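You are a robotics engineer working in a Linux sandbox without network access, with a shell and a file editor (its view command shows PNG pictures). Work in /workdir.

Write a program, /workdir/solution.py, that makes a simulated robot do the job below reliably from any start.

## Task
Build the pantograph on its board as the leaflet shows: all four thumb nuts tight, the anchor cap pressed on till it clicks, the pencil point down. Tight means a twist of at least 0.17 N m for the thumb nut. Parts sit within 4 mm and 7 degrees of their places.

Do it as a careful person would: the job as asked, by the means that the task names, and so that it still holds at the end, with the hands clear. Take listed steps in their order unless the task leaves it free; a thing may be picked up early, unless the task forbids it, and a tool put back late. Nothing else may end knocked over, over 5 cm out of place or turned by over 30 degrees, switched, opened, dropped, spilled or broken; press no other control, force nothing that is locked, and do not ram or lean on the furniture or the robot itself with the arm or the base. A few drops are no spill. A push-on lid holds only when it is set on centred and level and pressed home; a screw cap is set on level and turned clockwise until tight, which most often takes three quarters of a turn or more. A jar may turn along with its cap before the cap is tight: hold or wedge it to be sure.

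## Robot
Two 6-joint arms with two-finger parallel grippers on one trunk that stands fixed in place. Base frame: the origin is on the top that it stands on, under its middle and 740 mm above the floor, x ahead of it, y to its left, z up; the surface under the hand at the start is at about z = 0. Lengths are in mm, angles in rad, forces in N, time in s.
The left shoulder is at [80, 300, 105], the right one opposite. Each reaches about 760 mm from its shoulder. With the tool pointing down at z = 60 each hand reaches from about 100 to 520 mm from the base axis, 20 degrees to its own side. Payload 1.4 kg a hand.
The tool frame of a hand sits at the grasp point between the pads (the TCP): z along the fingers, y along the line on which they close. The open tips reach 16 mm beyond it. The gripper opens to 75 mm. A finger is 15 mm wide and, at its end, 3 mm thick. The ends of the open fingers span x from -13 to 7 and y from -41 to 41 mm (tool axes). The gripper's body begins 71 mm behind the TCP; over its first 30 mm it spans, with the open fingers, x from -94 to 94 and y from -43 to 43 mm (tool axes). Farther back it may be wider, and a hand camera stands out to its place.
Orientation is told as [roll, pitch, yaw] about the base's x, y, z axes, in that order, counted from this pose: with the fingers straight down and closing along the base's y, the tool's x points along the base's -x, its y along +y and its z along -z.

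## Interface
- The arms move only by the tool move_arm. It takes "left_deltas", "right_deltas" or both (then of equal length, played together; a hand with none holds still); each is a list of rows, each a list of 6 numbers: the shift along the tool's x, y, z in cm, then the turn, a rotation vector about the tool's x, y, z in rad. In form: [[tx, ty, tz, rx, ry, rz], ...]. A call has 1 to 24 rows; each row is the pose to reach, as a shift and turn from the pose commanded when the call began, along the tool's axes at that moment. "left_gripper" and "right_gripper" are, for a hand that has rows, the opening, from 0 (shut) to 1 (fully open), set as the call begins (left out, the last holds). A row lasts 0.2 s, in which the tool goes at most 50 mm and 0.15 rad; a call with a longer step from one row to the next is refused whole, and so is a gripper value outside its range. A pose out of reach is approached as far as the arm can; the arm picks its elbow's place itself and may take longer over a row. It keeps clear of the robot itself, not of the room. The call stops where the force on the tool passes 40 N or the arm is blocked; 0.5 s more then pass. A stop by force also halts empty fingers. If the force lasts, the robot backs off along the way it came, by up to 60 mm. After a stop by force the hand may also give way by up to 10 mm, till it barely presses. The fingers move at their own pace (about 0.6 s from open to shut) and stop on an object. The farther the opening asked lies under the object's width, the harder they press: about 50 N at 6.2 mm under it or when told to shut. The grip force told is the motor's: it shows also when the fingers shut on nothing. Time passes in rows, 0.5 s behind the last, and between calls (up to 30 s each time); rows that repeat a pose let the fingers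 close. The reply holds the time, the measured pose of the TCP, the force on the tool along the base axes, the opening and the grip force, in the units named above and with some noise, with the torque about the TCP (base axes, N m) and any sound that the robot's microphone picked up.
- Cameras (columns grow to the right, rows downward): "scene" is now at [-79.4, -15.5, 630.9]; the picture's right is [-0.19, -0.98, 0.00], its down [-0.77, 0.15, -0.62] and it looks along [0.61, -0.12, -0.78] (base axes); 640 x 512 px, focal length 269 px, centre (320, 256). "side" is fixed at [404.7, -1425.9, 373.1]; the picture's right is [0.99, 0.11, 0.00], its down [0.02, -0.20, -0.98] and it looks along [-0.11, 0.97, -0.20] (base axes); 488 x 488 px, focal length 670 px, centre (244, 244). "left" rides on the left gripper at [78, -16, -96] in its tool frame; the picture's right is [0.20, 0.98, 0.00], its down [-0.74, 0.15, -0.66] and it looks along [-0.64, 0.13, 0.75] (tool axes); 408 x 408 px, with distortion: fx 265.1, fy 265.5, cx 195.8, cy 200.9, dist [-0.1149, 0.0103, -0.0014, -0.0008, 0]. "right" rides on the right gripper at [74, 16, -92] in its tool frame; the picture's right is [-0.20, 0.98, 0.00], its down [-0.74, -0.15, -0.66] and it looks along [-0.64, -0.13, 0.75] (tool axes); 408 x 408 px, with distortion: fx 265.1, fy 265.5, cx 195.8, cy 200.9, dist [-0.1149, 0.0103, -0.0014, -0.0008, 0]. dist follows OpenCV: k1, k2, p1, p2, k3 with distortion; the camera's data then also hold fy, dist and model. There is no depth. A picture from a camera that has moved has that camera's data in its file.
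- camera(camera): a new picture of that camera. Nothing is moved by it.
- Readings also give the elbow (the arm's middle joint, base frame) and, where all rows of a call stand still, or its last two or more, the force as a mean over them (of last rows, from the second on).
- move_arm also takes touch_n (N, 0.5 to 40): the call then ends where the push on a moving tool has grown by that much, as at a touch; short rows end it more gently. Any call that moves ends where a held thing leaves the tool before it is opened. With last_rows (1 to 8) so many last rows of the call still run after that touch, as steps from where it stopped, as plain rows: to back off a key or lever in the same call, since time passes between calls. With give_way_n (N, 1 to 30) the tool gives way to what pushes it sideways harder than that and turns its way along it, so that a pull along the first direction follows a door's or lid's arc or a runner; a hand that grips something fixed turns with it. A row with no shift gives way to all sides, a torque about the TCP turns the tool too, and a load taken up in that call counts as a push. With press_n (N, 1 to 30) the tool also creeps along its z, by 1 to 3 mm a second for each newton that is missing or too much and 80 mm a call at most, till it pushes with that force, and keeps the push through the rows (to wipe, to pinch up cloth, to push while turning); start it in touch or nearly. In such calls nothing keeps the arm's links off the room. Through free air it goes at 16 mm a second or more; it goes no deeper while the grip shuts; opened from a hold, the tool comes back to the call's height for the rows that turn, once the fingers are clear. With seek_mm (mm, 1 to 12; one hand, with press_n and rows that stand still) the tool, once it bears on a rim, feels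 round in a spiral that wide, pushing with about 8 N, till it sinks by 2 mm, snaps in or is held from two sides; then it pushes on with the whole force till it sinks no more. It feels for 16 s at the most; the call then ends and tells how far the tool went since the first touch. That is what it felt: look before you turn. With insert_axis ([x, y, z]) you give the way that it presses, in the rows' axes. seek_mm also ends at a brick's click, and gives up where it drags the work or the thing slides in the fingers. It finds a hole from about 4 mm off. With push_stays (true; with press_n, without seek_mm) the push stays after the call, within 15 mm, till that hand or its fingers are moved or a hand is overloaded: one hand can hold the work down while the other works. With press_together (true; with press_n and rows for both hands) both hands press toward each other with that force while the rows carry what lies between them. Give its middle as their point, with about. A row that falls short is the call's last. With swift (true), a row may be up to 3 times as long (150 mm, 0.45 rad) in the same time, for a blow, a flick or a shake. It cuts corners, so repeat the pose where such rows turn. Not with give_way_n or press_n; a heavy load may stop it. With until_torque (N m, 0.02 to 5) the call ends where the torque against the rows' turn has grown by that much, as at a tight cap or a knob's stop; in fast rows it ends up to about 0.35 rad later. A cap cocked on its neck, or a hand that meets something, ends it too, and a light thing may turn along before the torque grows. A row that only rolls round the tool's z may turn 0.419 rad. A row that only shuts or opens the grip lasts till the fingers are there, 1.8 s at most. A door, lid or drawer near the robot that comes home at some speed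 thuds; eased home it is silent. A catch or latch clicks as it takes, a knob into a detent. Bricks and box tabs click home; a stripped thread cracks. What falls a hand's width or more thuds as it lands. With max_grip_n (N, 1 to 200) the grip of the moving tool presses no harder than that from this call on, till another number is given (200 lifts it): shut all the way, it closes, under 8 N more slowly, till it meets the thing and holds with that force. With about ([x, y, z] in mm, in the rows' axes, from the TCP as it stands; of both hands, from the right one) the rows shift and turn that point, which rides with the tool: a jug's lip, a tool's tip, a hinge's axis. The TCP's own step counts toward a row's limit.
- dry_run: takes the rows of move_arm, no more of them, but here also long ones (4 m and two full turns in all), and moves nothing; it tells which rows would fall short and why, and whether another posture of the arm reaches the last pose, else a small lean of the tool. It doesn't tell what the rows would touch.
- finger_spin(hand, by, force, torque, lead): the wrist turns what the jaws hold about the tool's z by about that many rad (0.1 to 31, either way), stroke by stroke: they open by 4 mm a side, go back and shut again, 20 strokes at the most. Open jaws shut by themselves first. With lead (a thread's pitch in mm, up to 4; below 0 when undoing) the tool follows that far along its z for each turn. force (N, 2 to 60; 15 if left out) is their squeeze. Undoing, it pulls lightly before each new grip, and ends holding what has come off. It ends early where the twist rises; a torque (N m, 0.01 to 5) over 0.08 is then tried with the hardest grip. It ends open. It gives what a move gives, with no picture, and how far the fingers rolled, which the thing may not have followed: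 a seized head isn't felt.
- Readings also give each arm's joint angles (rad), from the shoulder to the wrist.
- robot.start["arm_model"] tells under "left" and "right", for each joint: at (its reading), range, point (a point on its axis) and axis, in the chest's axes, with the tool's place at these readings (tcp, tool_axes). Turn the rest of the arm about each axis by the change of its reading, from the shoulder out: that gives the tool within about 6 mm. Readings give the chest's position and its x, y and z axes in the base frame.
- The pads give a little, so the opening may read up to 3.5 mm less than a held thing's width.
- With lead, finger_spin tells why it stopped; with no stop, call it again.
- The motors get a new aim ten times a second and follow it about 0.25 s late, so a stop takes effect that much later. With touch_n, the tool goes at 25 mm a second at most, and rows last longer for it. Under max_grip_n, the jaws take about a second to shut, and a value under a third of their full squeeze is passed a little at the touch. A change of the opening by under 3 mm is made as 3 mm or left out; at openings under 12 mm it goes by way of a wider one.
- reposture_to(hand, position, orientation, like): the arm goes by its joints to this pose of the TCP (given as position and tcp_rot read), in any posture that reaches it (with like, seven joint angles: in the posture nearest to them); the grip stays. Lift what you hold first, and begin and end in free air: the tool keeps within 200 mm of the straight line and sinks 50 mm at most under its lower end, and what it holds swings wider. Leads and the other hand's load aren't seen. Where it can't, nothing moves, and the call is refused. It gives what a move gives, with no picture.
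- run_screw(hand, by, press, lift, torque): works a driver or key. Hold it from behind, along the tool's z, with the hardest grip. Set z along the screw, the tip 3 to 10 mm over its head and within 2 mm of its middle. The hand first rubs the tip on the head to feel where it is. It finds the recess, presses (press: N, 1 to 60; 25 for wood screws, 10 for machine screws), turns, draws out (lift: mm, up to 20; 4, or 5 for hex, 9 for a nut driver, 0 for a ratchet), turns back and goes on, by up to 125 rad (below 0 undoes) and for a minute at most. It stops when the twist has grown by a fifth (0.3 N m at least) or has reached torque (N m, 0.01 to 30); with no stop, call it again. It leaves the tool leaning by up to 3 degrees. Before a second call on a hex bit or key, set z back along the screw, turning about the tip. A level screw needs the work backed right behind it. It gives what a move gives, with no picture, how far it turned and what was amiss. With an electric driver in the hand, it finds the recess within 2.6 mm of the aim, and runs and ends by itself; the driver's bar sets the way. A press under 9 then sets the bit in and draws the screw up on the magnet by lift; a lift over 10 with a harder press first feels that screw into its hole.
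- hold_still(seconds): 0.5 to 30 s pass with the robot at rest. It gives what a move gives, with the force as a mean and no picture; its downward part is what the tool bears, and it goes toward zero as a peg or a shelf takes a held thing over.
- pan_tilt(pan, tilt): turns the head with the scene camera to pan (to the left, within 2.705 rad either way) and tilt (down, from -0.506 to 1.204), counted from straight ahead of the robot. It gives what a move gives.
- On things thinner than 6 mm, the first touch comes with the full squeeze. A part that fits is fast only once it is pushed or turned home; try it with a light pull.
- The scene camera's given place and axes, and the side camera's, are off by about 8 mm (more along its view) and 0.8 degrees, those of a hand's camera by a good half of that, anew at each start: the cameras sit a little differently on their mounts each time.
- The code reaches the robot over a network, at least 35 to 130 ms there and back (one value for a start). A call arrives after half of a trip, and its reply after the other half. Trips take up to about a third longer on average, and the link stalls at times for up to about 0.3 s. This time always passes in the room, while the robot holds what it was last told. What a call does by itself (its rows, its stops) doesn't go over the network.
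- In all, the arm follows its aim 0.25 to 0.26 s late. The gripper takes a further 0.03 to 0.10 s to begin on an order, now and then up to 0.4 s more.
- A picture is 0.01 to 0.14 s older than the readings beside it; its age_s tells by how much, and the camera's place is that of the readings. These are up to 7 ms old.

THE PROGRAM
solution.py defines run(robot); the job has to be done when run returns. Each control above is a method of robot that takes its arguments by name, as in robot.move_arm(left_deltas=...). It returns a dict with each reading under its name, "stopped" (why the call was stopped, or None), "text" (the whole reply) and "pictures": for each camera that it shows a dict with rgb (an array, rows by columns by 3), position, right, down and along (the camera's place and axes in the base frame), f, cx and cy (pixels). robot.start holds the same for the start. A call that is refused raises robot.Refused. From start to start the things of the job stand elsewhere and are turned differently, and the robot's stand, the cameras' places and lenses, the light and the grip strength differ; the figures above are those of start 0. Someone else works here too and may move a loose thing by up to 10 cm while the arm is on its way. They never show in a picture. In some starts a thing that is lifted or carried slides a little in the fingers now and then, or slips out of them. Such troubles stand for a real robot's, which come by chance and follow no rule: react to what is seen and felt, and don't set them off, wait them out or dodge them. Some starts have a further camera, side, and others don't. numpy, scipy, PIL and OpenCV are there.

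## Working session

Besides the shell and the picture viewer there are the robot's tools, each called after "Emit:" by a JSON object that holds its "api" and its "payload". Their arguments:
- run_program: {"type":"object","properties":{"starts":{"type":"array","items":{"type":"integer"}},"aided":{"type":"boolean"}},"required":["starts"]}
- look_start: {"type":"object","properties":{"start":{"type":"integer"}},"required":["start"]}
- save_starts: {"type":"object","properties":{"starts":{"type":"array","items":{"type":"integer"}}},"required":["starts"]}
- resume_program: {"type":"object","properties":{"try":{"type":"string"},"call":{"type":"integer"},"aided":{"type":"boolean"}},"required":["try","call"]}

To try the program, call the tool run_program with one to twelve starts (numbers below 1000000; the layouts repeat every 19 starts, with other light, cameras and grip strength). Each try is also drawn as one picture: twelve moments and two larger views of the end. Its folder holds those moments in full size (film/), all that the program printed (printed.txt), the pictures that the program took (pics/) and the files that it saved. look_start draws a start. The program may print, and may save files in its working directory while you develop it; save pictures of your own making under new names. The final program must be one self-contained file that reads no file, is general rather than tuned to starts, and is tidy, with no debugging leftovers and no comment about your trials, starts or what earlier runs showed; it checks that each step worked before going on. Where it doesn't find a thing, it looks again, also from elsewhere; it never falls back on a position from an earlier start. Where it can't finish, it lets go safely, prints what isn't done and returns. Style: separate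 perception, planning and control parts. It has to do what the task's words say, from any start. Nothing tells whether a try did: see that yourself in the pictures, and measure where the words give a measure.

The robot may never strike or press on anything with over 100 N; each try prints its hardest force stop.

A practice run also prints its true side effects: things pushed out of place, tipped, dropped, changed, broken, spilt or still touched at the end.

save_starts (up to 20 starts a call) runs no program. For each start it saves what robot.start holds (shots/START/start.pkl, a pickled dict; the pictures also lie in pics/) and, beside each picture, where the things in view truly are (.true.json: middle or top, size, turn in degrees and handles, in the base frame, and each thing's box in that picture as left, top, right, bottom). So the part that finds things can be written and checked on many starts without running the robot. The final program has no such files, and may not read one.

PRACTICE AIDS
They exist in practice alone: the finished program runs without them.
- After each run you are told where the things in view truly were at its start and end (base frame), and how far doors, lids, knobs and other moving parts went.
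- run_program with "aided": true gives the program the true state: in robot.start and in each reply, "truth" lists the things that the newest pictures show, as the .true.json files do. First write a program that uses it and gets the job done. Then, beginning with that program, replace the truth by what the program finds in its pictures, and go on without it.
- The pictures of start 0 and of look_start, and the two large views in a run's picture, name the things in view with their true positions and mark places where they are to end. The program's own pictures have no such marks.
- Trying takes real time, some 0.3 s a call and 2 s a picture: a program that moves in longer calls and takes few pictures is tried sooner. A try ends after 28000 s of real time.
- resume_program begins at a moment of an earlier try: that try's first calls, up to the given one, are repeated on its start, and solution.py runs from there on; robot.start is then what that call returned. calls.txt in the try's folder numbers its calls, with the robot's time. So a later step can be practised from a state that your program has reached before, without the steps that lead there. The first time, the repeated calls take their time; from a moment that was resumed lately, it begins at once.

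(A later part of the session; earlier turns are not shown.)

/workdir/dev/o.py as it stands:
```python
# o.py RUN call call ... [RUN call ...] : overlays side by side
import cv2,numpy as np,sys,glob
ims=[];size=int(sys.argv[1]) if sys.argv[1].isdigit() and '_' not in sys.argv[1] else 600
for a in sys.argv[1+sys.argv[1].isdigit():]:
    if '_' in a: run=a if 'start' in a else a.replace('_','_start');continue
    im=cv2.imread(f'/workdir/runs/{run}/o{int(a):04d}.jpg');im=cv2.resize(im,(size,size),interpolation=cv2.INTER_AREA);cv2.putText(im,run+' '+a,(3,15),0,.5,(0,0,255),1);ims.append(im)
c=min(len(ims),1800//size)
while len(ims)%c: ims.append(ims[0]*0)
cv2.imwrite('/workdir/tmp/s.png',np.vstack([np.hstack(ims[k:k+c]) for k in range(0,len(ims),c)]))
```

Emit:
{"api": "run_program", "payload": {"starts": [216,305,306,307,312,313,316,318,319,304,310,320], "aided": true}}

```text
start 216: the program ran to its end; ended at 2330 s after 1225 calls; force stops 0; side effects: none; picture: runs/050_start216/film.png
truly, at the start (base frame, mm): pantograph board middle [312.0, -22.0, 23.0], turned -93.0 degrees; pivot middle [330.0, -251.0, 34.0], turned -90.0 degrees; pivot middle [450.0, -433.0, 21.0], turned 37.0 degrees; pivot middle [330.0, -363.0, 34.0], turned -90.0 degrees; tracer pivot middle [323.0, -465.0, 21.0], turned -166.0 degrees; plain long bar middle [381.0, 326.0, 30.0], turned -86.0 degrees; socket bar middle [325.0, 322.0, 37.0], turned -86.0 degrees; short bar middle [269.0, 319.0, 30.0], turned -86.0 degrees; short bar middle [213.0, 315.0, 30.0], turned -86.0 degrees; thick pencil middle [401.0, -364.0, 44.0], turned -90.0 degrees; thumb nut middle [289.0, -263.0, 25.0], turned 20.0 degrees; thumb nut middle [228.0, -324.0, 25.0], turned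 -88.0 degrees; thumb nut middle [351.0, -310.0, 25.0], turned -148.0 degrees; thumb nut middle [387.0, -452.0, 25.0], turned 59.0 degrees; anchor cap middle [403.0, -399.0, 27.0], turned 140.0 degrees; pivot board middle [325.0, -335.0, 20.0], turned -90.0 degrees
truly, at the end (base frame, mm): pantograph board middle [312.0, -22.0, 23.0], turned -93.0 degrees; pivot middle [384.0, -25.0, 32.0], turned -98.0 degrees; pivot middle [314.0, -90.0, 32.0], turned 81.0 degrees; pivot middle [320.0, 45.0, 32.0], turned 21.0 degrees; tracer pivot middle [250.0, -19.0, 32.0], turned -99.0 degrees; plain long bar middle [320.0, 45.0, 33.0], turned 133.0 degrees; socket bar middle [314.0, -89.0, 48.0], turned -138.0 degrees; short bar middle [282.0, -54.0, 33.0], turned 132.0 degrees; short bar middle [285.0, 13.0, 41.0], turned -137.0 degrees; thick pencil middle [244.0, -153.0, 60.0], turned -102.0 degrees; thumb nut middle [384.0, -25.0, 52.0], turned 132.0 degrees; thumb nut middle [250.0, -19.0, 52.0], turned -47.0 degrees; thumb nut middle [314.0, -90.0, 52.0], turned -68.0 degrees; thumb nut middle [320.0, 45.0, 52.0], turned -162.0 degrees; anchor cap middle [256.0, 115.0, 46.0], turned -46.0 degrees; blue drape middle [315.0, 563.0, 18.0], its own corners [[281.0, 576.0, 1.0], [216.0, 503.0, 19.0], [374.0, 551.0, 1.0], [335.0, 647.0, 1.0]], 28% lying open
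111 DONE pivot in the left pocket 0
195 DONE pivot in the top pocket 0
255 DONE pivot in the right pocket 0
313 DONE pivot in the tracer pocket 0
385 DONE plain long bar from the anchor to the top place 0
439 DONE short bar from the tracer to the right place 0
484 DONE socket bar from the top to the pencil place 0
541 DONE short bar from the left to the tracer place 0
948 DONE thumb nut on the left pivot 0
1350 DONE thumb nut on the top pivot 0
1724 DONE thumb nut on the right pivot 0
2115 DONE thumb nut on the tracer pivot 0
2247 DONE anchor cap 0
2320 DONE pencil in its socket 0

start 305: the program ran to its end; ended at 2657 s after 1343 calls; force stops 0; side effects: none; picture: runs/050_start305/film.png
truly, at the start (base frame, mm): pantograph board middle [308.0, 78.0, 23.0], turned -85.0 degrees; pivot middle [205.0, -164.0, 21.0], turned 120.0 degrees; pivot middle [330.0, -207.0, 34.0], turned -90.0 degrees; pivot middle [449.0, -206.0, 21.0], turned 113.0 degrees; tracer pivot middle [360.0, -371.0, 21.0], turned -146.0 degrees; plain long bar middle [358.0, 426.0, 30.0], turned -81.0 degrees; socket bar middle [303.0, 418.0, 37.0], turned -81.0 degrees; short bar middle [247.0, 409.0, 30.0], turned -81.0 degrees; short bar middle [192.0, 401.0, 30.0], turned -81.0 degrees; thick pencil middle [401.0, -264.0, 44.0], turned -90.0 degrees; thumb nut middle [363.0, -169.0, 25.0], turned -20.0 degrees; thumb nut middle [255.0, -207.0, 25.0], turned -90.0 degrees; thumb nut middle [294.0, -297.0, 25.0], turned 95.0 degrees; thumb nut middle [414.0, -362.0, 12.0], turned -179.0 degrees; anchor cap middle [208.0, -361.0, 9.0], turned -47.0 degrees; bar board middle [275.0, 413.0, 13.0], turned -81.0 degrees
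truly, at the end (base frame, mm): pantograph board middle [308.0, 78.0, 23.0], turned -85.0 degrees; pivot middle [307.0, 145.0, 32.0], turned 29.0 degrees; pivot middle [380.0, 84.0, 32.0], turned 149.0 degrees; tracer pivot middle [246.0, 72.0, 32.0], turned -151.0 degrees; plain long bar middle [307.0, 145.0, 33.0], turned 140.0 degrees; socket bar middle [319.0, 11.0, 48.0], turned -130.0 degrees; short bar middle [283.0, 42.0, 33.0], turned 140.0 degrees; short bar middle [277.0, 109.0, 41.0], turned 50.0 degrees; thick pencil middle [258.0, -61.0, 60.0], turned -103.0 degrees; thumb nut middle [319.0, 11.0, 52.0], turned 78.0 degrees; thumb nut middle [307.0, 145.0, 52.0], turned -3.0 degrees; thumb nut middle [380.0, 84.0, 52.0], turned 168.0 degrees; thumb nut middle [246.0, 72.0, 52.0], turned 94.0 degrees; anchor cap middle [234.0, 206.0, 46.0], turned -51.0 degrees; blue drape middle [315.0, 663.0, 18.0], its own corners [[281.0, 676.0, 1.0], [216.0, 603.0, 19.0], [374.0, 651.0, 1.0], [335.0, 747.0, 1.0]], 28% lying open; bar board middle [275.0, 413.0, 13.0], turned -81.0 degrees
142 DONE pivot in the left pocket 0
200 DONE pivot in the top pocket 0
275 DONE pivot in the right pocket 0
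330 DONE pivot in the tracer pocket 0
394 DONE plain long bar from the anchor to the top place 0
452 DONE short bar from the tracer to the right place 0
504 DONE socket bar from the top to the pencil place 0
573 DONE short bar from the left to the tracer place 0
982 DONE thumb nut on the left pivot 0
1398 DONE thumb nut on the top pivot 0
1816 DONE thumb nut on the right pivot 0
2280 DONE thumb nut on the tracer pivot 0
2482 DONE anchor cap 0
2546 SETBACK the pencil can be neither taken nor moved
2646 DONE pencil in its socket 1

start 306: the program ran to its end; ended at 2897 s after 1437 calls; force stops 0; side effects: none; picture: runs/050_start306/film.png
truly, at the start (base frame, mm): pantograph board middle [326.0, 139.0, 23.0], turned -90.0 degrees; pivot middle [307.0, -121.0, 34.0], turned -100.0 degrees; pivot middle [297.0, -177.0, 34.0], turned -100.0 degrees; pivot middle [448.0, -208.0, 21.0], turned 86.0 degrees; tracer pivot middle [450.0, -255.0, 21.0], turned 115.0 degrees; plain long bar middle [408.0, 462.0, 30.0], turned -95.0 degrees; socket bar middle [353.0, 467.0, 37.0], turned -95.0 degrees; short bar middle [297.0, 472.0, 30.0], turned -95.0 degrees; short bar middle [241.0, 476.0, 30.0], turned -95.0 degrees; thick pencil middle [357.0, -245.0, 44.0], turned -100.0 degrees; thumb nut middle [197.0, -93.0, 25.0], turned 173.0 degrees; thumb nut middle [354.0, -142.0, 25.0], turned 137.0 degrees; thumb nut middle [343.0, -349.0, 12.0], turned -10.0 degrees; thumb nut middle [262.0, -283.0, 25.0], turned -56.0 degrees; anchor cap middle [467.0, -181.0, 9.0], turned 51.0 degrees; bar board middle [325.0, 469.0, 13.0], turned -95.0 degrees
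truly, at the end (base frame, mm): pantograph board middle [326.0, 139.0, 23.0], turned -90.0 degrees; pivot middle [332.0, 72.0, 32.0], turned 144.0 degrees; pivot middle [331.0, 207.0, 32.0], turned -35.0 degrees; pivot middle [398.0, 140.0, 32.0], turned 144.0 degrees; tracer pivot middle [264.0, 139.0, 32.0], turned 144.0 degrees; plain long bar middle [331.0, 206.0, 33.0], turned 136.0 degrees; socket bar middle [332.0, 72.0, 48.0], turned -135.0 degrees; short bar middle [298.0, 172.0, 41.0], turned -134.0 degrees; short bar middle [298.0, 105.0, 33.0], turned 136.0 degrees; thick pencil middle [266.0, 5.0, 60.0], turned -31.0 degrees; thumb nut middle [398.0, 140.0, 52.0], turned -89.0 degrees; thumb nut middle [331.0, 207.0, 52.0], turned -14.0 degrees; thumb nut middle [332.0, 72.0, 52.0], turned -108.0 degrees; thumb nut middle [264.0, 139.0, 52.0], turned -101.0 degrees; anchor cap middle [263.0, 273.0, 46.0], turned 40.0 degrees; blue drape middle [315.0, 713.0, 18.0], its own corners [[281.0, 726.0, 1.0], [216.0, 653.0, 19.0], [374.0, 701.0, 1.0], [335.0, 797.0, 1.0]], 28% lying open
128 DONE pivot in the left pocket 0
200 DONE pivot in the top pocket 0
261 DONE pivot in the right pocket 0
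325 DONE pivot in the tracer pocket 0
400 DONE plain long bar from the anchor to the top place 0
452 DONE short bar from the tracer to the right place 0
503 DONE socket bar from the top to the pencil place 0
560 DONE short bar from the left to the tracer place 0
1008 DONE thumb nut on the left pivot 0
1115 SETBACK the left arm was stopped: stopped in row 8 (left hand): the held thing left the tool; the commanded pose is no
1508 DONE thumb nut on the top pivot 1
1791 SETBACK the left arm was stopped: stopped in row 14 (left hand): the held thing left the tool; the commanded pose is n
2288 DONE thumb nut on the right pivot 1
2660 DONE thumb nut on the tracer pivot 0
2811 DONE anchor cap 0
2886 DONE pencil in its socket 0

start 307: the program ran to its end; ended at 2388 s after 1216 calls; force stops 0; side effects: none; picture: runs/050_start307/film.png
truly, at the start (base frame, mm): pantograph board middle [280.0, 183.0, 23.0], turned -87.0 degrees; pivot middle [304.0, -69.0, 34.0], turned -96.0 degrees; pivot middle [409.0, -215.0, 21.0], turned 145.0 degrees; pivot middle [293.0, -180.0, 34.0], turned -96.0 degrees; tracer pivot middle [287.0, -236.0, 34.0], turned -96.0 degrees; plain long bar middle [369.0, 540.0, 30.0], turned -87.0 degrees; socket bar middle [313.0, 537.0, 37.0], turned -87.0 degrees; short bar middle [257.0, 533.0, 30.0], turned -87.0 degrees; short bar middle [202.0, 530.0, 30.0], turned -87.0 degrees; thick pencil middle [363.0, -188.0, 44.0], turned -96.0 degrees; thumb nut middle [238.0, -41.0, 25.0], turned 129.0 degrees; thumb nut middle [253.0, -167.0, 25.0], turned -90.0 degrees; thumb nut middle [349.0, -274.0, 25.0], turned -152.0 degrees; thumb nut middle [202.0, -273.0, 11.0], turned 179.0 degrees; anchor cap middle [250.0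, -281.0, 9.0], turned 56.0 degrees; leaflet middle [546.0, 186.0, 133.0], turned -86.0 degrees
truly, at the end (base frame, mm): pantograph board middle [280.0, 183.0, 23.0], turned -87.0 degrees; pivot middle [352.0, 186.0, 32.0], turned 30.0 degrees; pivot middle [288.0, 116.0, 32.0], turned 86.0 degrees; pivot middle [282.0, 250.0, 32.0], turned 35.0 degrees; tracer pivot middle [218.0, 180.0, 32.0], turned 146.0 degrees; plain long bar middle [281.0, 250.0, 33.0], turned 138.0 degrees; socket bar middle [288.0, 116.0, 48.0], turned -132.0 degrees; short bar middle [253.0, 148.0, 33.0], turned 137.0 degrees; short bar middle [250.0, 215.0, 41.0], turned -132.0 degrees; thick pencil middle [224.0, 46.0, 60.0], turned -60.0 degrees; thumb nut middle [352.0, 186.0, 52.0], turned -129.0 degrees; thumb nut middle [282.0, 250.0, 52.0], turned 143.0 degrees; thumb nut middle [288.0, 116.0, 52.0], turned -72.0 degrees; thumb nut middle [218.0, 180.0, 52.0], turned 123.0 degrees; anchor cap middle [211.0, 314.0, 46.0], turned -118.0 degrees; bar board middle [285.0, 535.0, 13.0], turned -87.0 degrees
150 DONE pivot in the left pocket 0
201 DONE pivot in the top pocket 0
275 DONE pivot in the right pocket 0
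326 DONE pivot in the tracer pocket 0
398 DONE plain long bar from the anchor to the top place 0
448 DONE short bar from the tracer to the right place 0
491 DONE socket bar from the top to the pencil place 0
540 DONE short bar from the left to the tracer place 0
958 DONE thumb nut on the left pivot 0
1316 DONE thumb nut on the top pivot 0
1698 DONE thumb nut on the right pivot 0
2169 DONE thumb nut on the tracer pivot 0
2312 DONE anchor cap 0
2377 DONE pencil in its socket 0

start 312: the program ran to its end; ended at 2434 s after 1278 calls; force stops 0; side effects: none; picture: runs/050_start312/film.png
truly, at the start (base frame, mm): pantograph board middle [356.0, 82.0, 23.0], turned -87.0 degrees; pivot middle [380.0, -151.0, 34.0], turned -90.0 degrees; pivot middle [380.0, -207.0, 34.0], turned -90.0 degrees; pivot middle [500.0, -271.0, 21.0], turned 109.0 degrees; tracer pivot middle [426.0, -366.0, 21.0], turned 155.0 degrees; plain long bar middle [448.0, 427.0, 30.0], turned -86.0 degrees; socket bar middle [392.0, 423.0, 37.0], turned -86.0 degrees; short bar middle [337.0, 419.0, 30.0], turned -86.0 degrees; short bar middle [281.0, 416.0, 30.0], turned -86.0 degrees; thick pencil middle [451.0, -264.0, 44.0], turned -90.0 degrees; thumb nut middle [228.0, -132.0, 7.0], turned 119.0 degrees; thumb nut middle [283.0, -344.0, 25.0], turned 172.0 degrees; thumb nut middle [304.0, -207.0, 25.0], turned -172.0 degrees; thumb nut middle [497.0, -350.0, 10.0], turned 171.0 degrees; anchor cap middle [478.0, -204.0, 27.0], turned -176.0 degrees; pivot board middle [375.0, -235.0, 20.0], turned -90.0 degrees
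truly, at the end (base frame, mm): pantograph board middle [356.0, 82.0, 23.0], turned -87.0 degrees; pivot middle [428.0, 87.0, 32.0], turned -32.0 degrees; pivot middle [357.0, 150.0, 32.0], turned -31.0 degrees; pivot middle [365.0, 15.0, 32.0], turned 147.0 degrees; tracer pivot middle [294.0, 79.0, 32.0], turned -33.0 degrees; plain long bar middle [357.0, 149.0, 33.0], turned 139.0 degrees; socket bar middle [365.0, 15.0, 48.0], turned -132.0 degrees; short bar middle [325.0, 114.0, 41.0], turned -131.0 degrees; short bar middle [330.0, 47.0, 33.0], turned 138.0 degrees; thick pencil middle [303.0, -55.0, 60.0], turned -45.0 degrees; thumb nut middle [294.0, 79.0, 52.0], turned 121.0 degrees; thumb nut middle [365.0, 15.0, 52.0], turned -70.0 degrees; thumb nut middle [428.0, 87.0, 52.0], turned -99.0 degrees; thumb nut middle [357.0, 150.0, 52.0], turned -97.0 degrees; anchor cap middle [286.0, 213.0, 46.0], turned 19.0 degrees; blue drape middle [365.0, 663.0, 18.0], its own corners [[331.0, 676.0, 1.0], [266.0, 603.0, 19.0], [424.0, 651.0, 1.0], [385.0, 747.0, 1.0]], 28% lying open
108 DONE pivot in the left pocket 0
160 DONE pivot in the top pocket 0
220 DONE pivot in the right pocket 0
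279 DONE pivot in the tracer pocket 0
354 DONE plain long bar from the anchor to the top place 0
404 DONE short bar from the tracer to the right place 0
462 DONE socket bar from the top to the pencil place 0
515 DONE short bar from the left to the tracer place 0
917 DONE thumb nut on the left pivot 0
1346 DONE thumb nut on the top pivot 0
1737 DONE thumb nut on the right pivot 0
2225 DONE thumb nut on the tracer pivot 0
2358 DONE anchor cap 0
2423 DONE pencil in its socket 0

start 313: the program ran to its end; ended at 2481 s after 1261 calls; force stops 0; side effects: none; picture: runs/050_start313/film.png
truly, at the start (base frame, mm): pantograph board middle [329.0, 131.0, 23.0], turned -89.0 degrees; pivot middle [385.0, -93.0, 34.0], turned -91.0 degrees; pivot middle [384.0, -149.0, 34.0], turned -91.0 degrees; pivot middle [435.0, -312.0, 21.0], turned -115.0 degrees; tracer pivot middle [480.0, -319.0, 21.0], turned 111.0 degrees; plain long bar middle [427.0, 490.0, 30.0], turned -81.0 degrees; socket bar middle [372.0, 481.0, 37.0], turned -81.0 degrees; short bar middle [317.0, 472.0, 30.0], turned -81.0 degrees; short bar middle [262.0, 463.0, 30.0], turned -81.0 degrees; thick pencil middle [453.0, -207.0, 44.0], turned -91.0 degrees; thumb nut middle [426.0, -109.0, 25.0], turned 55.0 degrees; thumb nut middle [256.0, -287.0, 11.0], turned -119.0 degrees; thumb nut middle [377.0, -308.0, 11.0], turned 87.0 degrees; thumb nut middle [477.0, -269.0, 25.0], turned -110.0 degrees; anchor cap middle [302.0, -214.0, 27.0], turned -160.0 degrees; bar board middle [345.0, 476.0, 13.0], turned -81.0 degrees
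truly, at the end (base frame, mm): pantograph board middle [329.0, 132.0, 23.0], turned -89.0 degrees; pivot middle [401.0, 133.0, 32.0], turned -36.0 degrees; pivot middle [335.0, 65.0, 32.0], turned -155.0 degrees; pivot middle [333.0, 199.0, 32.0], turned 85.0 degrees; tracer pivot middle [267.0, 131.0, 32.0], turned 25.0 degrees; plain long bar middle [333.0, 199.0, 33.0], turned 136.0 degrees; socket bar middle [335.0, 65.0, 48.0], turned -134.0 degrees; short bar middle [300.0, 165.0, 41.0], turned -134.0 degrees; short bar middle [301.0, 98.0, 33.0], turned 136.0 degrees; thick pencil middle [269.0, -3.0, 60.0], turned -63.0 degrees; thumb nut middle [333.0, 199.0, 52.0], turned 17.0 degrees; thumb nut middle [401.0, 133.0, 52.0], turned 30.0 degrees; thumb nut middle [267.0, 131.0, 52.0], turned -31.0 degrees; thumb nut middle [335.0, 65.0, 52.0], turned 12.0 degrees; anchor cap middle [264.0, 265.0, 46.0], turned -72.0 degrees; bar board middle [345.0, 476.0, 13.0], turned -81.0 degrees
157 DONE pivot in the left pocket 0
236 DONE pivot in the top pocket 0
292 DONE pivot in the right pocket 0
356 DONE pivot in the tracer pocket 0
423 DONE plain long bar from the anchor to the top place 0
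472 DONE short bar from the tracer to the right place 0
527 DONE socket bar from the top to the pencil place 0
582 DONE short bar from the left to the tracer place 0
989 DONE thumb nut on the left pivot 0
1447 DONE thumb nut on the top pivot 0
1843 DONE thumb nut on the right pivot 0
2278 DONE thumb nut on the tracer pivot 0
2407 DONE anchor cap 0
2470 DONE pencil in its socket 0

start 316: the program ran to its end; ended at 2652 s after 1350 calls; force stops 0; side effects: none; picture: runs/050_start316/film.png
truly, at the start (base frame, mm): pantograph board middle [346.0, -67.0, 23.0], turned -90.0 degrees; pivot middle [356.0, -306.0, 34.0], turned -94.0 degrees; pivot middle [280.0, -520.0, 21.0], turned -69.0 degrees; pivot middle [348.0, -418.0, 34.0], turned -94.0 degrees; tracer pivot middle [345.0, -474.0, 34.0], turned -94.0 degrees; plain long bar middle [427.0, 270.0, 30.0], turned -80.0 degrees; socket bar middle [372.0, 261.0, 37.0], turned -80.0 degrees; short bar middle [317.0, 251.0, 30.0], turned -80.0 degrees; short bar middle [262.0, 242.0, 30.0], turned -80.0 degrees; thick pencil middle [419.0, -423.0, 44.0], turned -94.0 degrees; thumb nut middle [233.0, -303.0, 12.0], turned -92.0 degrees; thumb nut middle [457.0, -513.0, 11.0], turned -68.0 degrees; thumb nut middle [250.0, -414.0, 25.0], turned 46.0 degrees; thumb nut middle [296.0, -475.0, 25.0], turned -70.0 degrees; anchor cap middle [394.0, -347.0, 27.0], turned 99.0 degrees; bar board middle [344.0, 256.0, 13.0], turned -80.0 degrees
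truly, at the end (base frame, mm): pantograph board middle [346.0, -67.0, 23.0], turned -90.0 degrees; pivot middle [351.0, -134.0, 32.0], turned -96.0 degrees; pivot middle [418.0, -67.0, 32.0], turned -35.0 degrees; pivot middle [351.0, 0.0, 32.0], turned -94.0 degrees; tracer pivot middle [284.0, -67.0, 32.0], turned -35.0 degrees; plain long bar middle [351.0, 0.0, 33.0], turned -45.0 degrees; socket bar middle [352.0, -134.0, 48.0], turned -134.0 degrees; short bar middle [318.0, -34.0, 41.0], turned -134.0 degrees; short bar middle [318.0, -101.0, 33.0], turned -45.0 degrees; thick pencil middle [286.0, -202.0, 60.0], turned -63.0 degrees; thumb nut middle [351.0, 0.0, 52.0], turned 67.0 degrees; thumb nut middle [284.0, -67.0, 52.0], turned 37.0 degrees; thumb nut middle [418.0, -67.0, 52.0], turned 151.0 degrees; thumb nut middle [351.0, -134.0, 52.0], turned 54.0 degrees; anchor cap middle [283.0, 67.0, 46.0], turned -125.0 degrees; blue drape middle [365.0, 513.0, 18.0], its own corners [[331.0, 526.0, 1.0], [266.0, 453.0, 19.0], [424.0, 501.0, 1.0], [385.0, 597.0, 1.0]], 28% lying open
113 DONE pivot in the left pocket 0
170 DONE pivot in the top pocket 0
216 DONE pivot in the right pocket 0
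273 DONE pivot in the tracer pocket 0
339 DONE plain long bar from the anchor to the top place 0
404 DONE short bar from the tracer to the right place 0
522 DONE socket bar from the top to the pencil place 0
577 DONE short bar from the left to the tracer place 0
1191 DONE thumb nut on the left pivot 0
1604 DONE thumb nut on the top pivot 0
1996 DONE thumb nut on the right pivot 0
2444 DONE thumb nut on the tracer pivot 0
2572 DONE anchor cap 0
2643 DONE pencil in its socket 0

start 318: the program ran to its end; ended at 2605 s after 1328 calls; force stops 0; side effects: none; picture: runs/050_start318/film.png
truly, at the start (base frame, mm): pantograph board middle [301.0, 25.0, 23.0], turned -93.0 degrees; pivot middle [316.0, -200.0, 34.0], turned -87.0 degrees; pivot middle [450.0, -350.0, 21.0], turned -38.0 degrees; pivot middle [267.0, -420.0, 21.0], turned -161.0 degrees; tracer pivot middle [387.0, -414.0, 21.0], turned 17.0 degrees; plain long bar middle [378.0, 371.0, 30.0], turned -87.0 degrees; socket bar middle [322.0, 369.0, 37.0], turned -87.0 degrees; short bar middle [266.0, 366.0, 30.0], turned -87.0 degrees; short bar middle [210.0, 364.0, 30.0], turned -87.0 degrees; thick pencil middle [391.0, -309.0, 44.0], turned -87.0 degrees; thumb nut middle [194.0, -201.0, 12.0], turned -87.0 degrees; thumb nut middle [201.0, -397.0, 11.0], turned -45.0 degrees; thumb nut middle [256.0, -277.0, 25.0], turned 25.0 degrees; thumb nut middle [382.0, -266.0, 25.0], turned -88.0 degrees; anchor cap middle [345.0, -365.0, 27.0], turned 112.0 degrees; pivot board middle [315.0, -284.0, 20.0], turned -87.0 degrees
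truly, at the end (base frame, mm): pantograph board middle [301.0, 25.0, 23.0], turned -93.0 degrees; pivot middle [303.0, -42.0, 32.0], turned -38.0 degrees; pivot middle [373.0, 22.0, 32.0], turned -98.0 degrees; pivot middle [309.0, 92.0, 32.0], turned 23.0 degrees; tracer pivot middle [239.0, 28.0, 32.0], turned 81.0 degrees; plain long bar middle [309.0, 92.0, 33.0], turned -48.0 degrees; socket bar middle [303.0, -42.0, 48.0], turned -138.0 degrees; short bar middle [271.0, -7.0, 33.0], turned 132.0 degrees; short bar middle [274.0, 60.0, 41.0], turned 42.0 degrees; thick pencil middle [233.0, -106.0, 60.0], turned -69.0 degrees; thumb nut middle [239.0, 28.0, 52.0], turned 132.0 degrees; thumb nut middle [303.0, -42.0, 52.0], turned 64.0 degrees; thumb nut middle [373.0, 22.0, 52.0], turned 179.0 degrees; thumb nut middle [309.0, 92.0, 52.0], turned -81.0 degrees; anchor cap middle [245.0, 162.0, 46.0], turned -101.0 degrees; blue drape middle [315.0, 613.0, 18.0], its own corners [[281.0, 626.0, 1.0], [216.0, 553.0, 19.0], [374.0, 601.0, 1.0], [335.0, 697.0, 1.0]], 28% lying open
106 DONE pivot in the left pocket 0
175 DONE pivot in the top pocket 0
207 SETBACK the bar board is no longer where it was
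272 DONE pivot in the right pocket 1
326 DONE pivot in the tracer pocket 0
390 DONE plain long bar from the anchor to the top place 0
456 DONE short bar from the tracer to the right place 0
511 DONE socket bar from the top to the pencil place 0
582 DONE short bar from the left to the tracer place 0
987 DONE thumb nut on the left pivot 0
1400 DONE thumb nut on the top pivot 0
1826 DONE thumb nut on the right pivot 0
2400 DONE thumb nut on the tracer pivot 0
2526 DONE anchor cap 0
2595 DONE pencil in its socket 0

start 319: the program ran to its end; ended at 2642 s after 1355 calls; force stops 0; side effects: none; picture: runs/050_start319/film.png
truly, at the start (base frame, mm): pantograph board middle [349.0, 130.0, 23.0], turned -84.0 degrees; pivot middle [373.0, -116.0, 34.0], turned -95.0 degrees; pivot middle [480.0, -240.0, 21.0], turned -56.0 degrees; pivot middle [363.0, -227.0, 34.0], turned -95.0 degrees; tracer pivot middle [358.0, -283.0, 34.0], turned -95.0 degrees; plain long bar middle [437.0, 482.0, 30.0], turned -82.0 degrees; socket bar middle [382.0, 474.0, 37.0], turned -82.0 degrees; short bar middle [326.0, 466.0, 30.0], turned -82.0 degrees; short bar middle [271.0, 458.0, 30.0], turned -82.0 degrees; thick pencil middle [433.0, -234.0, 44.0], turned -95.0 degrees; thumb nut middle [316.0, -88.0, 25.0], turned -144.0 degrees; thumb nut middle [438.0, -147.0, 25.0], turned 53.0 degrees; thumb nut middle [263.0, -227.0, 25.0], turned 149.0 degrees; thumb nut middle [483.0, -195.0, 7.0], turned -114.0 degrees; anchor cap middle [239.0, -320.0, 9.0], turned 167.0 degrees; bar board middle [354.0, 470.0, 13.0], turned -82.0 degrees
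truly, at the end (base frame, mm): pantograph board middle [349.0, 130.0, 23.0], turned -84.0 degrees; pivot middle [421.0, 137.0, 32.0], turned -91.0 degrees; pivot middle [361.0, 64.0, 32.0], turned 149.0 degrees; pivot middle [347.0, 197.0, 32.0], turned 30.0 degrees; tracer pivot middle [287.0, 124.0, 32.0], turned -151.0 degrees; plain long bar middle [348.0, 198.0, 33.0], turned 141.0 degrees; socket bar middle [361.0, 64.0, 48.0], turned -129.0 degrees; short bar middle [318.0, 161.0, 41.0], turned -129.0 degrees; short bar middle [324.0, 94.0, 33.0], turned 141.0 degrees; thick pencil middle [302.0, -10.0, 60.0], turned -40.0 degrees; thumb nut middle [347.0, 197.0, 52.0], turned 44.0 degrees; thumb nut middle [421.0, 137.0, 52.0], turned -157.0 degrees; thumb nut middle [361.0, 64.0, 52.0], turned -116.0 degrees; thumb nut middle [287.0, 124.0, 52.0], turned 29.0 degrees; anchor cap middle [274.0, 258.0, 46.0], turned 73.0 degrees; bar board middle [354.0, 470.0, 13.0], turned -82.0 degrees
145 SETBACK the black pivot is no longer where it was
236 DONE pivot in the left pocket 1
307 DONE pivot in the top pocket 0
389 DONE pivot in the right pocket 0
438 DONE pivot in the tracer pocket 0
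506 DONE plain long bar from the anchor to the top place 0
557 DONE short bar from the tracer to the right place 0
604 DONE socket bar from the top to the pencil place 0
656 DONE short bar from the left to the tracer place 0
1117 DONE thumb nut on the left pivot 0
1576 DONE thumb nut on the top pivot 0
1982 DONE thumb nut on the right pivot 0
2434 DONE thumb nut on the tracer pivot 0
2569 DONE anchor cap 0
2631 DONE pencil in its socket 0

start 304: the program ran to its end; ended at 2398 s after 1275 calls; force stops 0; side effects: none; picture: runs/050_start304/film.png
truly, at the start (base frame, mm): pantograph board middle [283.0, -66.0, 23.0], turned -91.0 degrees; pivot middle [316.0, -304.0, 34.0], turned -92.0 degrees; pivot middle [241.0, -516.0, 21.0], turned 125.0 degrees; pivot middle [430.0, -395.0, 21.0], turned 118.0 degrees; tracer pivot middle [310.0, -472.0, 34.0], turned -92.0 degrees; plain long bar middle [411.0, 268.0, 30.0], turned -93.0 degrees; socket bar middle [355.0, 271.0, 37.0], turned -93.0 degrees; short bar middle [299.0, 273.0, 30.0], turned -93.0 degrees; short bar middle [243.0, 276.0, 30.0], turned -93.0 degrees; thick pencil middle [383.0, -419.0, 44.0], turned -92.0 degrees; thumb nut middle [216.0, -283.0, 25.0], turned -111.0 degrees; thumb nut middle [436.0, -316.0, 7.0], turned 166.0 degrees; thumb nut middle [363.0, -542.0, 7.0], turned 155.0 degrees; thumb nut middle [391.0, -468.0, 25.0], turned -6.0 degrees; anchor cap middle [280.0, -427.0, 27.0], turned -166.0 degrees; bar board middle [327.0, 272.0, 13.0], turned -93.0 degrees
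truly, at the end (base frame, mm): pantograph board middle [283.0, -66.0, 23.0], turned -91.0 degrees; pivot middle [287.0, -134.0, 32.0], turned -37.0 degrees; pivot middle [355.0, -67.0, 32.0], turned -156.0 degrees; pivot middle [288.0, 1.0, 32.0], turned -156.0 degrees; tracer pivot middle [221.0, -66.0, 32.0], turned 23.0 degrees; plain long bar middle [289.0, 1.0, 33.0], turned -45.0 degrees; socket bar middle [287.0, -134.0, 48.0], turned -135.0 degrees; short bar middle [254.0, -100.0, 33.0], turned -46.0 degrees; short bar middle [255.0, -32.0, 41.0], turned -136.0 degrees; thick pencil middle [221.0, -201.0, 60.0], turned -92.0 degrees; thumb nut middle [287.0, -134.0, 52.0], turned 56.0 degrees; thumb nut middle [221.0, -66.0, 52.0], turned -95.0 degrees; thumb nut middle [355.0, -67.0, 52.0], turned 123.0 degrees; thumb nut middle [288.0, 1.0, 52.0], turned 130.0 degrees; anchor cap middle [222.0, 69.0, 46.0], turned -34.0 degrees; blue drape middle [315.0, 513.0, 18.0], its own corners [[281.0, 526.0, 1.0], [216.0, 453.0, 19.0], [374.0, 501.0, 1.0], [335.0, 597.0, 1.0]], 28% lying open
111 DONE pivot in the left pocket 0
166 DONE pivot in the top pocket 0
214 DONE pivot in the right pocket 0
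264 DONE pivot in the tracer pocket 0
334 DONE plain long bar from the anchor to the top place 0
393 DONE short bar from the tracer to the right place 0
460 DONE socket bar from the top to the pencil place 0
524 DONE short bar from the left to the tracer place 0
917 DONE thumb nut on the left pivot 0
1468 DONE thumb nut on the top pivot 0
1839 DONE thumb nut on the right pivot 0
1883 SETBACK the fingers do not get down round the thumb nut
2256 DONE thumb nut on the tracer pivot 1
2324 DONE anchor cap 0
2389 DONE pencil in its socket 0

start 310: the program ran to its end; ended at 2576 s after 1337 calls; force stops 0; side effects: none; picture: runs/050_start310/film.png
truly, at the start (base frame, mm): pantograph board middle [351.0, -64.0, 23.0], turned -95.0 degrees; pivot middle [388.0, -316.0, 34.0], turned -92.0 degrees; pivot middle [386.0, -372.0, 34.0], turned -92.0 degrees; pivot middle [384.0, -428.0, 34.0], turned -92.0 degrees; tracer pivot middle [382.0, -484.0, 34.0], turned -92.0 degrees; plain long bar middle [465.0, 284.0, 30.0], turned -91.0 degrees; socket bar middle [409.0, 285.0, 37.0], turned -91.0 degrees; short bar middle [353.0, 286.0, 30.0], turned -91.0 degrees; short bar middle [297.0, 287.0, 30.0], turned -91.0 degrees; thick pencil middle [455.0, -431.0, 44.0], turned -92.0 degrees; thumb nut middle [254.0, -323.0, 7.0], turned -159.0 degrees; thumb nut middle [268.0, -511.0, 25.0], turned 125.0 degrees; thumb nut middle [507.0, -379.0, 7.0], turned 77.0 degrees; thumb nut middle [383.0, -550.0, 7.0], turned 132.0 degrees; anchor cap middle [352.0, -428.0, 27.0], turned 96.0 degrees; bar board middle [381.0, 285.0, 13.0], turned -91.0 degrees
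truly, at the end (base frame, mm): pantograph board middle [350.0, -64.0, 23.0], turned -95.0 degrees; pivot middle [423.0, -71.0, 32.0], turned 19.0 degrees; pivot middle [361.0, 2.0, 32.0], turned 19.0 degrees; pivot middle [350.0, -132.0, 32.0], turned -41.0 degrees; tracer pivot middle [289.0, -59.0, 32.0], turned -41.0 degrees; plain long bar middle [362.0, 2.0, 33.0], turned 130.0 degrees; socket bar middle [349.0, -131.0, 48.0], turned -140.0 degrees; short bar middle [319.0, -95.0, 33.0], turned -50.0 degrees; short bar middle [326.0, -28.0, 41.0], turned 40.0 degrees; thick pencil middle [277.0, -192.0, 60.0], turned -50.0 degrees; thumb nut middle [361.0, 2.0, 52.0], turned -41.0 degrees; thumb nut middle [423.0, -71.0, 52.0], turned -100.0 degrees; thumb nut middle [289.0, -59.0, 52.0], turned 158.0 degrees; thumb nut middle [350.0, -132.0, 52.0], turned 160.0 degrees; anchor cap middle [300.0, 75.0, 46.0], turned -119.0 degrees; blue drape middle [365.0, 513.0, 18.0], its own corners [[331.0, 526.0, 1.0], [266.0, 453.0, 19.0], [424.0, 501.0, 1.0], [385.0, 597.0, 1.0]], 28% lying open
113 DONE pivot in the left pocket 0
160 DONE pivot in the top pocket 0
211 DONE pivot in the right pocket 0
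265 DONE pivot in the tracer pocket 0
337 DONE plain long bar from the anchor to the top place 0
393 DONE short bar from the tracer to the right place 0
520 DONE socket bar from the top to the pencil place 0
588 DONE short bar from the left to the tracer place 0
1004 DONE thumb nut on the left pivot 0
1414 DONE thumb nut on the top pivot 0
1959 DONE thumb nut on the right pivot 0
1959 SETBACK no clear way for the right hand
2380 DONE thumb nut on the tracer pivot 1
2504 DONE anchor cap 0
2567 DONE pencil in its socket 0

start 320: the program ran to its end; ended at 2599 s after 1299 calls; force stops 0; side effects: none; picture: runs/050_start320/film.png
truly, at the start (base frame, mm): pantograph board middle [286.0, -16.0, 23.0], turned -88.0 degrees; pivot middle [259.0, -265.0, 34.0], turned -90.0 degrees; pivot middle [376.0, -320.0, 21.0], turned -43.0 degrees; pivot middle [259.0, -377.0, 34.0], turned -90.0 degrees; tracer pivot middle [260.0, -433.0, 34.0], turned -90.0 degrees; plain long bar middle [340.0, 298.0, 30.0], turned -94.0 degrees; socket bar middle [284.0, 302.0, 37.0], turned -94.0 degrees; short bar middle [228.0, 307.0, 30.0], turned -94.0 degrees; short bar middle [172.0, 311.0, 30.0], turned -94.0 degrees; thick pencil middle [330.0, -377.0, 44.0], turned -90.0 degrees; thumb nut middle [302.0, -238.0, 25.0], turned 140.0 degrees; thumb nut middle [223.0, -349.0, 25.0], turned 91.0 degrees; thumb nut middle [376.0, -365.0, 9.0], turned -82.0 degrees; thumb nut middle [222.0, -484.0, 7.0], turned -166.0 degrees; anchor cap middle [316.0, -538.0, 9.0], turned -119.0 degrees; bar board middle [256.0, 305.0, 13.0], turned -94.0 degrees
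truly, at the end (base frame, mm): pantograph board middle [286.0, -15.0, 23.0], turned -88.0 degrees; pivot middle [288.0, 52.0, 32.0], turned -94.0 degrees; pivot middle [293.0, -82.0, 32.0], turned 26.0 degrees; pivot middle [358.0, -13.0, 32.0], turned -34.0 degrees; tracer pivot middle [224.0, -18.0, 32.0], turned -34.0 degrees; plain long bar middle [289.0, 52.0, 33.0], turned 137.0 degrees; socket bar middle [293.0, -82.0, 48.0], turned -133.0 degrees; short bar middle [259.0, -50.0, 33.0], turned 137.0 degrees; short bar middle [256.0, 17.0, 41.0], turned -133.0 degrees; thick pencil middle [229.0, -151.0, 60.0], turned -29.0 degrees; thumb nut middle [358.0, -13.0, 52.0], turned -130.0 degrees; thumb nut middle [288.0, 52.0, 52.0], turned -156.0 degrees; thumb nut middle [224.0, -18.0, 52.0], turned 31.0 degrees; thumb nut middle [293.0, -82.0, 52.0], turned 5.0 degrees; anchor cap middle [219.0, 116.0, 46.0], turned 19.0 degrees; blue drape middle [265.0, 563.0, 18.0], its own corners [[231.0, 576.0, 1.0], [166.0, 503.0, 19.0], [324.0, 551.0, 1.0], [285.0, 647.0, 1.0]], 28% lying open
167 DONE pivot in the left pocket 0
242 DONE pivot in the top pocket 0
334 DONE pivot in the right pocket 0
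392 DONE pivot in the tracer pocket 0
472 DONE plain long bar from the anchor to the top place 0
540 DONE short bar from the tracer to the right place 0
598 DONE socket bar from the top to the pencil place 0
776 DONE short bar from the left to the tracer place 0
1193 DONE thumb nut on the left pivot 0
1576 DONE thumb nut on the top pivot 0
1968 DONE thumb nut on the right pivot 0
2388 DONE thumb nut on the tracer pivot 0
2520 DONE anchor cap 0
2589 DONE pencil in its socket 0
```

```bash
cd /workdir && diff -rq src old/src_ctx16c | grep -v pycache
cd dev; cat lg; ./lg 050_305 2482 2650 'offset|line up' 230 | head -70
```

```text
#!/bin/bash
# lg RUN_START t0 t1 [grep -v pattern] [width]
sed 's/np.float64//g; s/array//g; s/  */ /g' /workdir/runs/${1/_/_start}/log.txt | awk -v a=$2 -v b=$3 '$1>=a && $1<=b' | grep -Ev "${4:-zzzz}" | cut -c1-${5:-220}
2493.3 c1264 look 1264 r: 
2499.3 c1266 look 1266 r: 
2507.6 c1270 found pencil 0.90 (([ 404.09, -258.7 , 4.04]), (0.005920779398917961))
2507.6 c1270 look 1270 s: board 137 q0.99 d0.4/1; bar_board 90 q0.76 d0.9/2; pivot_board 90 q0.81 d0.5/1
2516.2 c1273 look 1273 r: pivot_board 53 q0.93 d0.3/1
2521.2 c1275 look 1275 r: pivot_board 24 q0.96 d0.9/3
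2521.2 c1275 guesses 0 [] 
2527.4 c1277 look 1277 r: pivot_board 38 q0.97 d0.8/2
2527.4 c1277 guesses 0 [] 
2531.2 c1279 look 1279 r: pivot_board 48 q0.98 d1.1/3; board 12 q0.85 d0.5/0
2534.9 c1281 look 1281 r: pivot_board 40 q0.78 d0.7/1; board 59 q0.98 d0.7/1; short_bar 13 q0.93 d0.1/0; socket_bar 70 q0.88 d0.3/1; thumb_nut 51 q0.90 d0.2/0
2534.9 c1281 guesses 6 False 0.73 S90 z-0 [((0.65), 0.69)] | 0.71 u97 z-5 [((0.74), 0.69)] | 0.68 S90 z-0 [((0.59), 0.65)] | 0.65 u93 z-2 [((0.66), 0.63)]
2546.2 c1285 look 1285 r: pivot_board 54 q0.98 d1.1/3; board 69 q0.96 d0.7/1
2546.2 c1285 guesses 6 False 0.60 u90 z-5 [((0.74), 0.69), ((0.46), 0.53)] | 0.58 S90 z-2 [((0.59), 0.65), ((0.33), 0.55)] | 0.57 S90 z0 [((0.65), 0.69), ((0.21), 0.5)] | 0.55 u89 z-5 [((0.66), 0.63), ((0.37), 0.52)]
2546.2 c1285 ADOPTED pencil true-est [ 14.2 -178.9] low 4.0/-4.7 tilt 1/90
2546.2 c1285 SETBACK the pencil can be neither taken nor moved
2568.9 c1289 look 1289 r: !pencil 12 q0.38 d3.1/66; pivot_board 35 q0.97 d0.7/2; board 47 q0.94 d0.1/0
2568.9 c1289 guesses 0 [] 
2579.4 c1293 look 1293 r: pivot_board 25 q0.92 d0.3/1; board 30 q0.79 d0.4/1; socket_bar 32 q0.85 d0.1/0; thumb_nut 13 q0.85 d0.1/0
2579.4 c1293 guesses 0 [] 
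2588.8 c1297 found pencil 0.87 (([ 404.36, -258.79, 4.04]), (0.0059436040323573))
2588.8 c1297 look 1297 s: board 137 q0.97 d0.2/1; bar_board 90 q0.79 d0.4/1; pivot_board 90 q0.81 d0.3/1
2595.2 c1299 look 1299 r: pivot_board 60 q0.97 d0.6/3
2595.2 c1299 guesses 8 False 0.77 u2 z3 [((0.91), 0.63)] | 0.61 u54 z22 [((0.55), 0.66)] | 0.59 S90 z-1 [((0.66), 0.4)] | 0.53 u127 z-2 [((0.66), 0.4)]
2606.2 c1303 look 1303 r: pivot_board 47 q0.98 d0.4/1
2606.2 c1303 guesses 8 False 0.81 u2 z4 [((0.91), 0.63), ((0.94), 0.77)] | 0.42 S90 z-1 [((0.66), 0.4), ((0.0), 0.4)] | 0.20 u53 z24 [((0.55), 0.66), ((0.1), -0.52)] | 0.13 u127 z-3 [((0.66), 0.4), ((0.01), -0.56)]
2606.2 c1303 ADOPTED pencil true-est [-0.6 0.2] low 4.0/3.8 tilt 1/1
2606.2 c1303 PLAN pencil cost 2.1 take 1.4 direct 2.1 right final grip [-1.25 0. 76.59] lean -6 q [ 0.18 0.29 0.08 -0.46 0.07 0.9 ] [ 0.88 0.21 0.11 -0.44 0.01 0.03]
2609.2 c1305 look 1305 r: pencil 37 q0.94 d1.0/17; pivot_board 49 q0.98 d0.4/2
2609.2 c1305 drift 0.5
2611.4 c1307 look 1307 r: pencil 35 q0.95 d0.7/3; pivot_board 40 q0.98 d0.2/1; pencil 37 q0.94 d0.8/9
2611.4 c1307 drift 0.4
2613.6 c1309 look 1309 r: pivot_board 32 q0.97 d0.5/2; pencil 40 q0.94 d0.6/7
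2615.0 c1311 look 1311 r: pivot_board 32 q0.97 d0.6/2; pencil 42 q0.95 d0.4/7
2615.0 c1311 before grip true-est [-0.6 -0. ] low 4.0/4.1 tilt 1/1 aside [0. 0. 0.] left [-0.09 -0.64 -0.84]
2617.3 c1313 gripped 9.7 56.0
2617.3 c1313 in hand [-0.13 -0.04 -0.89 2.74 3.97 -4.77]
2620.6 c1315 look 1315 r: pivot_board 44 q0.98 d0.3/1; pencil 40 q0.98 d1.5/23
2620.6 c1315 grip check [ 1.28 -0.26 0.27 -3.87 -18.9 33.69] true-est [-0.8 -0.2] low 46.0/46.6 tilt 1/2
2625.5 c1318 look 1318 r: pivot_board 43 q0.98 d1.4/3; board 117 q0.91 d1.3/2; pencil 40 q0.98 d0.5/4
2625.5 c1318 grip check [ 0.03 0.24 -0.13 2.74 1.36 -10.73] true-est [-0.4 0.2] low 80.0/80.9 tilt 3/1
2627.8 c1320 look 1320 r: pivot_board 41 q0.98 d0.8/2; board 116 q0.84 d0.9/1
2629.4 c1322 look 1322 r: pivot_board 41 q0.98 d0.9/2; board 117 q0.81 d0.4/0
2630.8 c1324 look 1324 r: pivot_board 41 q0.98 d0.4/1; board 117 q0.84 d0.6/1
2632.8 c1326 look 1326 r: pivot_board 42 q0.98 d0.2/0; board 114 q0.85 d0.3/0
2636.0 c1328 look 1328 r: pivot_board 37 q0.97 d0.5/1; board 113 q0.85 d0.6/1
2638.6 c1330 look 1330 r: pivot_board 34 q0.97 d0.3/1; board 110 q0.86 d0.2/0
2640.8 c1332 look 1332 r: pivot_board 34 q0.97 d0.7/2; board 106 q0.86 d0.4/1; thumb_nut 16 q0.68 d0.1/0
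2642.1 c1333 sunk 1.5 None
2642.1 c1334 look 1334 r: pivot_board 34 q0.97 d0.4/1; board 106 q0.86 d0.5/1; thumb_nut 15 q0.66 d0.1/0
2646.4 c1338 look 1338 r: pivot_board 43 q0.98 d0.6/1; board 110 q0.83 d0.6/1; pencil 34 q0.85 d0.5/42
2646.4 c1338 SEATED pencil [ 0.19 0.01 0.06 5.14 29.53 0. ] true-est [-0.6 -0.7] low 20.0/19.8 tilt 3/2
2646.4 c1338 CHECKPOINT 1338 cpu 256
2646.4 c1338 DONE pencil in its socket 1
2646.4 c1338 CHECKPOINT 1338 cpu 256
```

```bash
cd /workdir/runs && for r in 050_start*; do echo "== $r: NOT IN $(grep -c 'NOT IN' $r/log.txt) MOVED $(grep -c MOVED $r/log.txt) HEARD: $(grep HEARD $r/log.txt | awk '{$2="";$3="";print}' | cut -c1-50 | tr '\n' '|')"; done; grep -h -E 'proof' 050_start*/log.txt | wc -l
```

```text
== 050_start216: NOT IN 0 MOVED 1 HEARD: 2241.5   : snap|
== 050_start304: NOT IN 0 MOVED 1 HEARD: 2318.3   : snap|
== 050_start305: NOT IN 0 MOVED 1 HEARD: 2476.4   : snap|
== 050_start306: NOT IN 0 MOVED 2 HEARD: 2805.5   : snap|
== 050_start307: NOT IN 0 MOVED 0 HEARD: 2306.3   : snap|
== 050_start310: NOT IN 0 MOVED 1 HEARD: 2498.7   : snap|
== 050_start312: NOT IN 0 MOVED 1 HEARD: 2353.0   : snap|
== 050_start313: NOT IN 0 MOVED 3 HEARD: 2402.1   : snap|
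== 050_start316: NOT IN 0 MOVED 3 HEARD: 2566.4   : snap|
== 050_start318: NOT IN 0 MOVED 1 HEARD: 2520.9   : snap|
== 050_start319: NOT IN 0 MOVED 4 HEARD: 2563.6   : snap|
== 050_start320: NOT IN 0 MOVED 3 HEARD: 2514.7   : snap|
258
```

```bash
cd /workdir/dev && grep -n 'found pencil' ../runs/050_start305/log.txt | cut -c1-150; python o.py 440 050_start305 1264 1266 1273 1275 1277 1279 1281 1285 1289 1293 1299 1303
```

```text
1:  16.4 c8 found pencil 1.28 (array([ 388.03, -266.46,    4.  ]), np.float64(0.000169739992362639))
743:1833.5 c945 found pencil 0.32 (array([  65.28, -582.7 ,    5.3 ]), np.float64(90.0))
965:2507.6 c1270 found pencil 0.90 (array([ 404.09, -258.7 ,    4.04]), np.float64(0.005920779398917961))
983:2588.8 c1297 found pencil 0.87 (array([ 404.36, -258.79,    4.04]), np.float64(0.0059436040323573))
```

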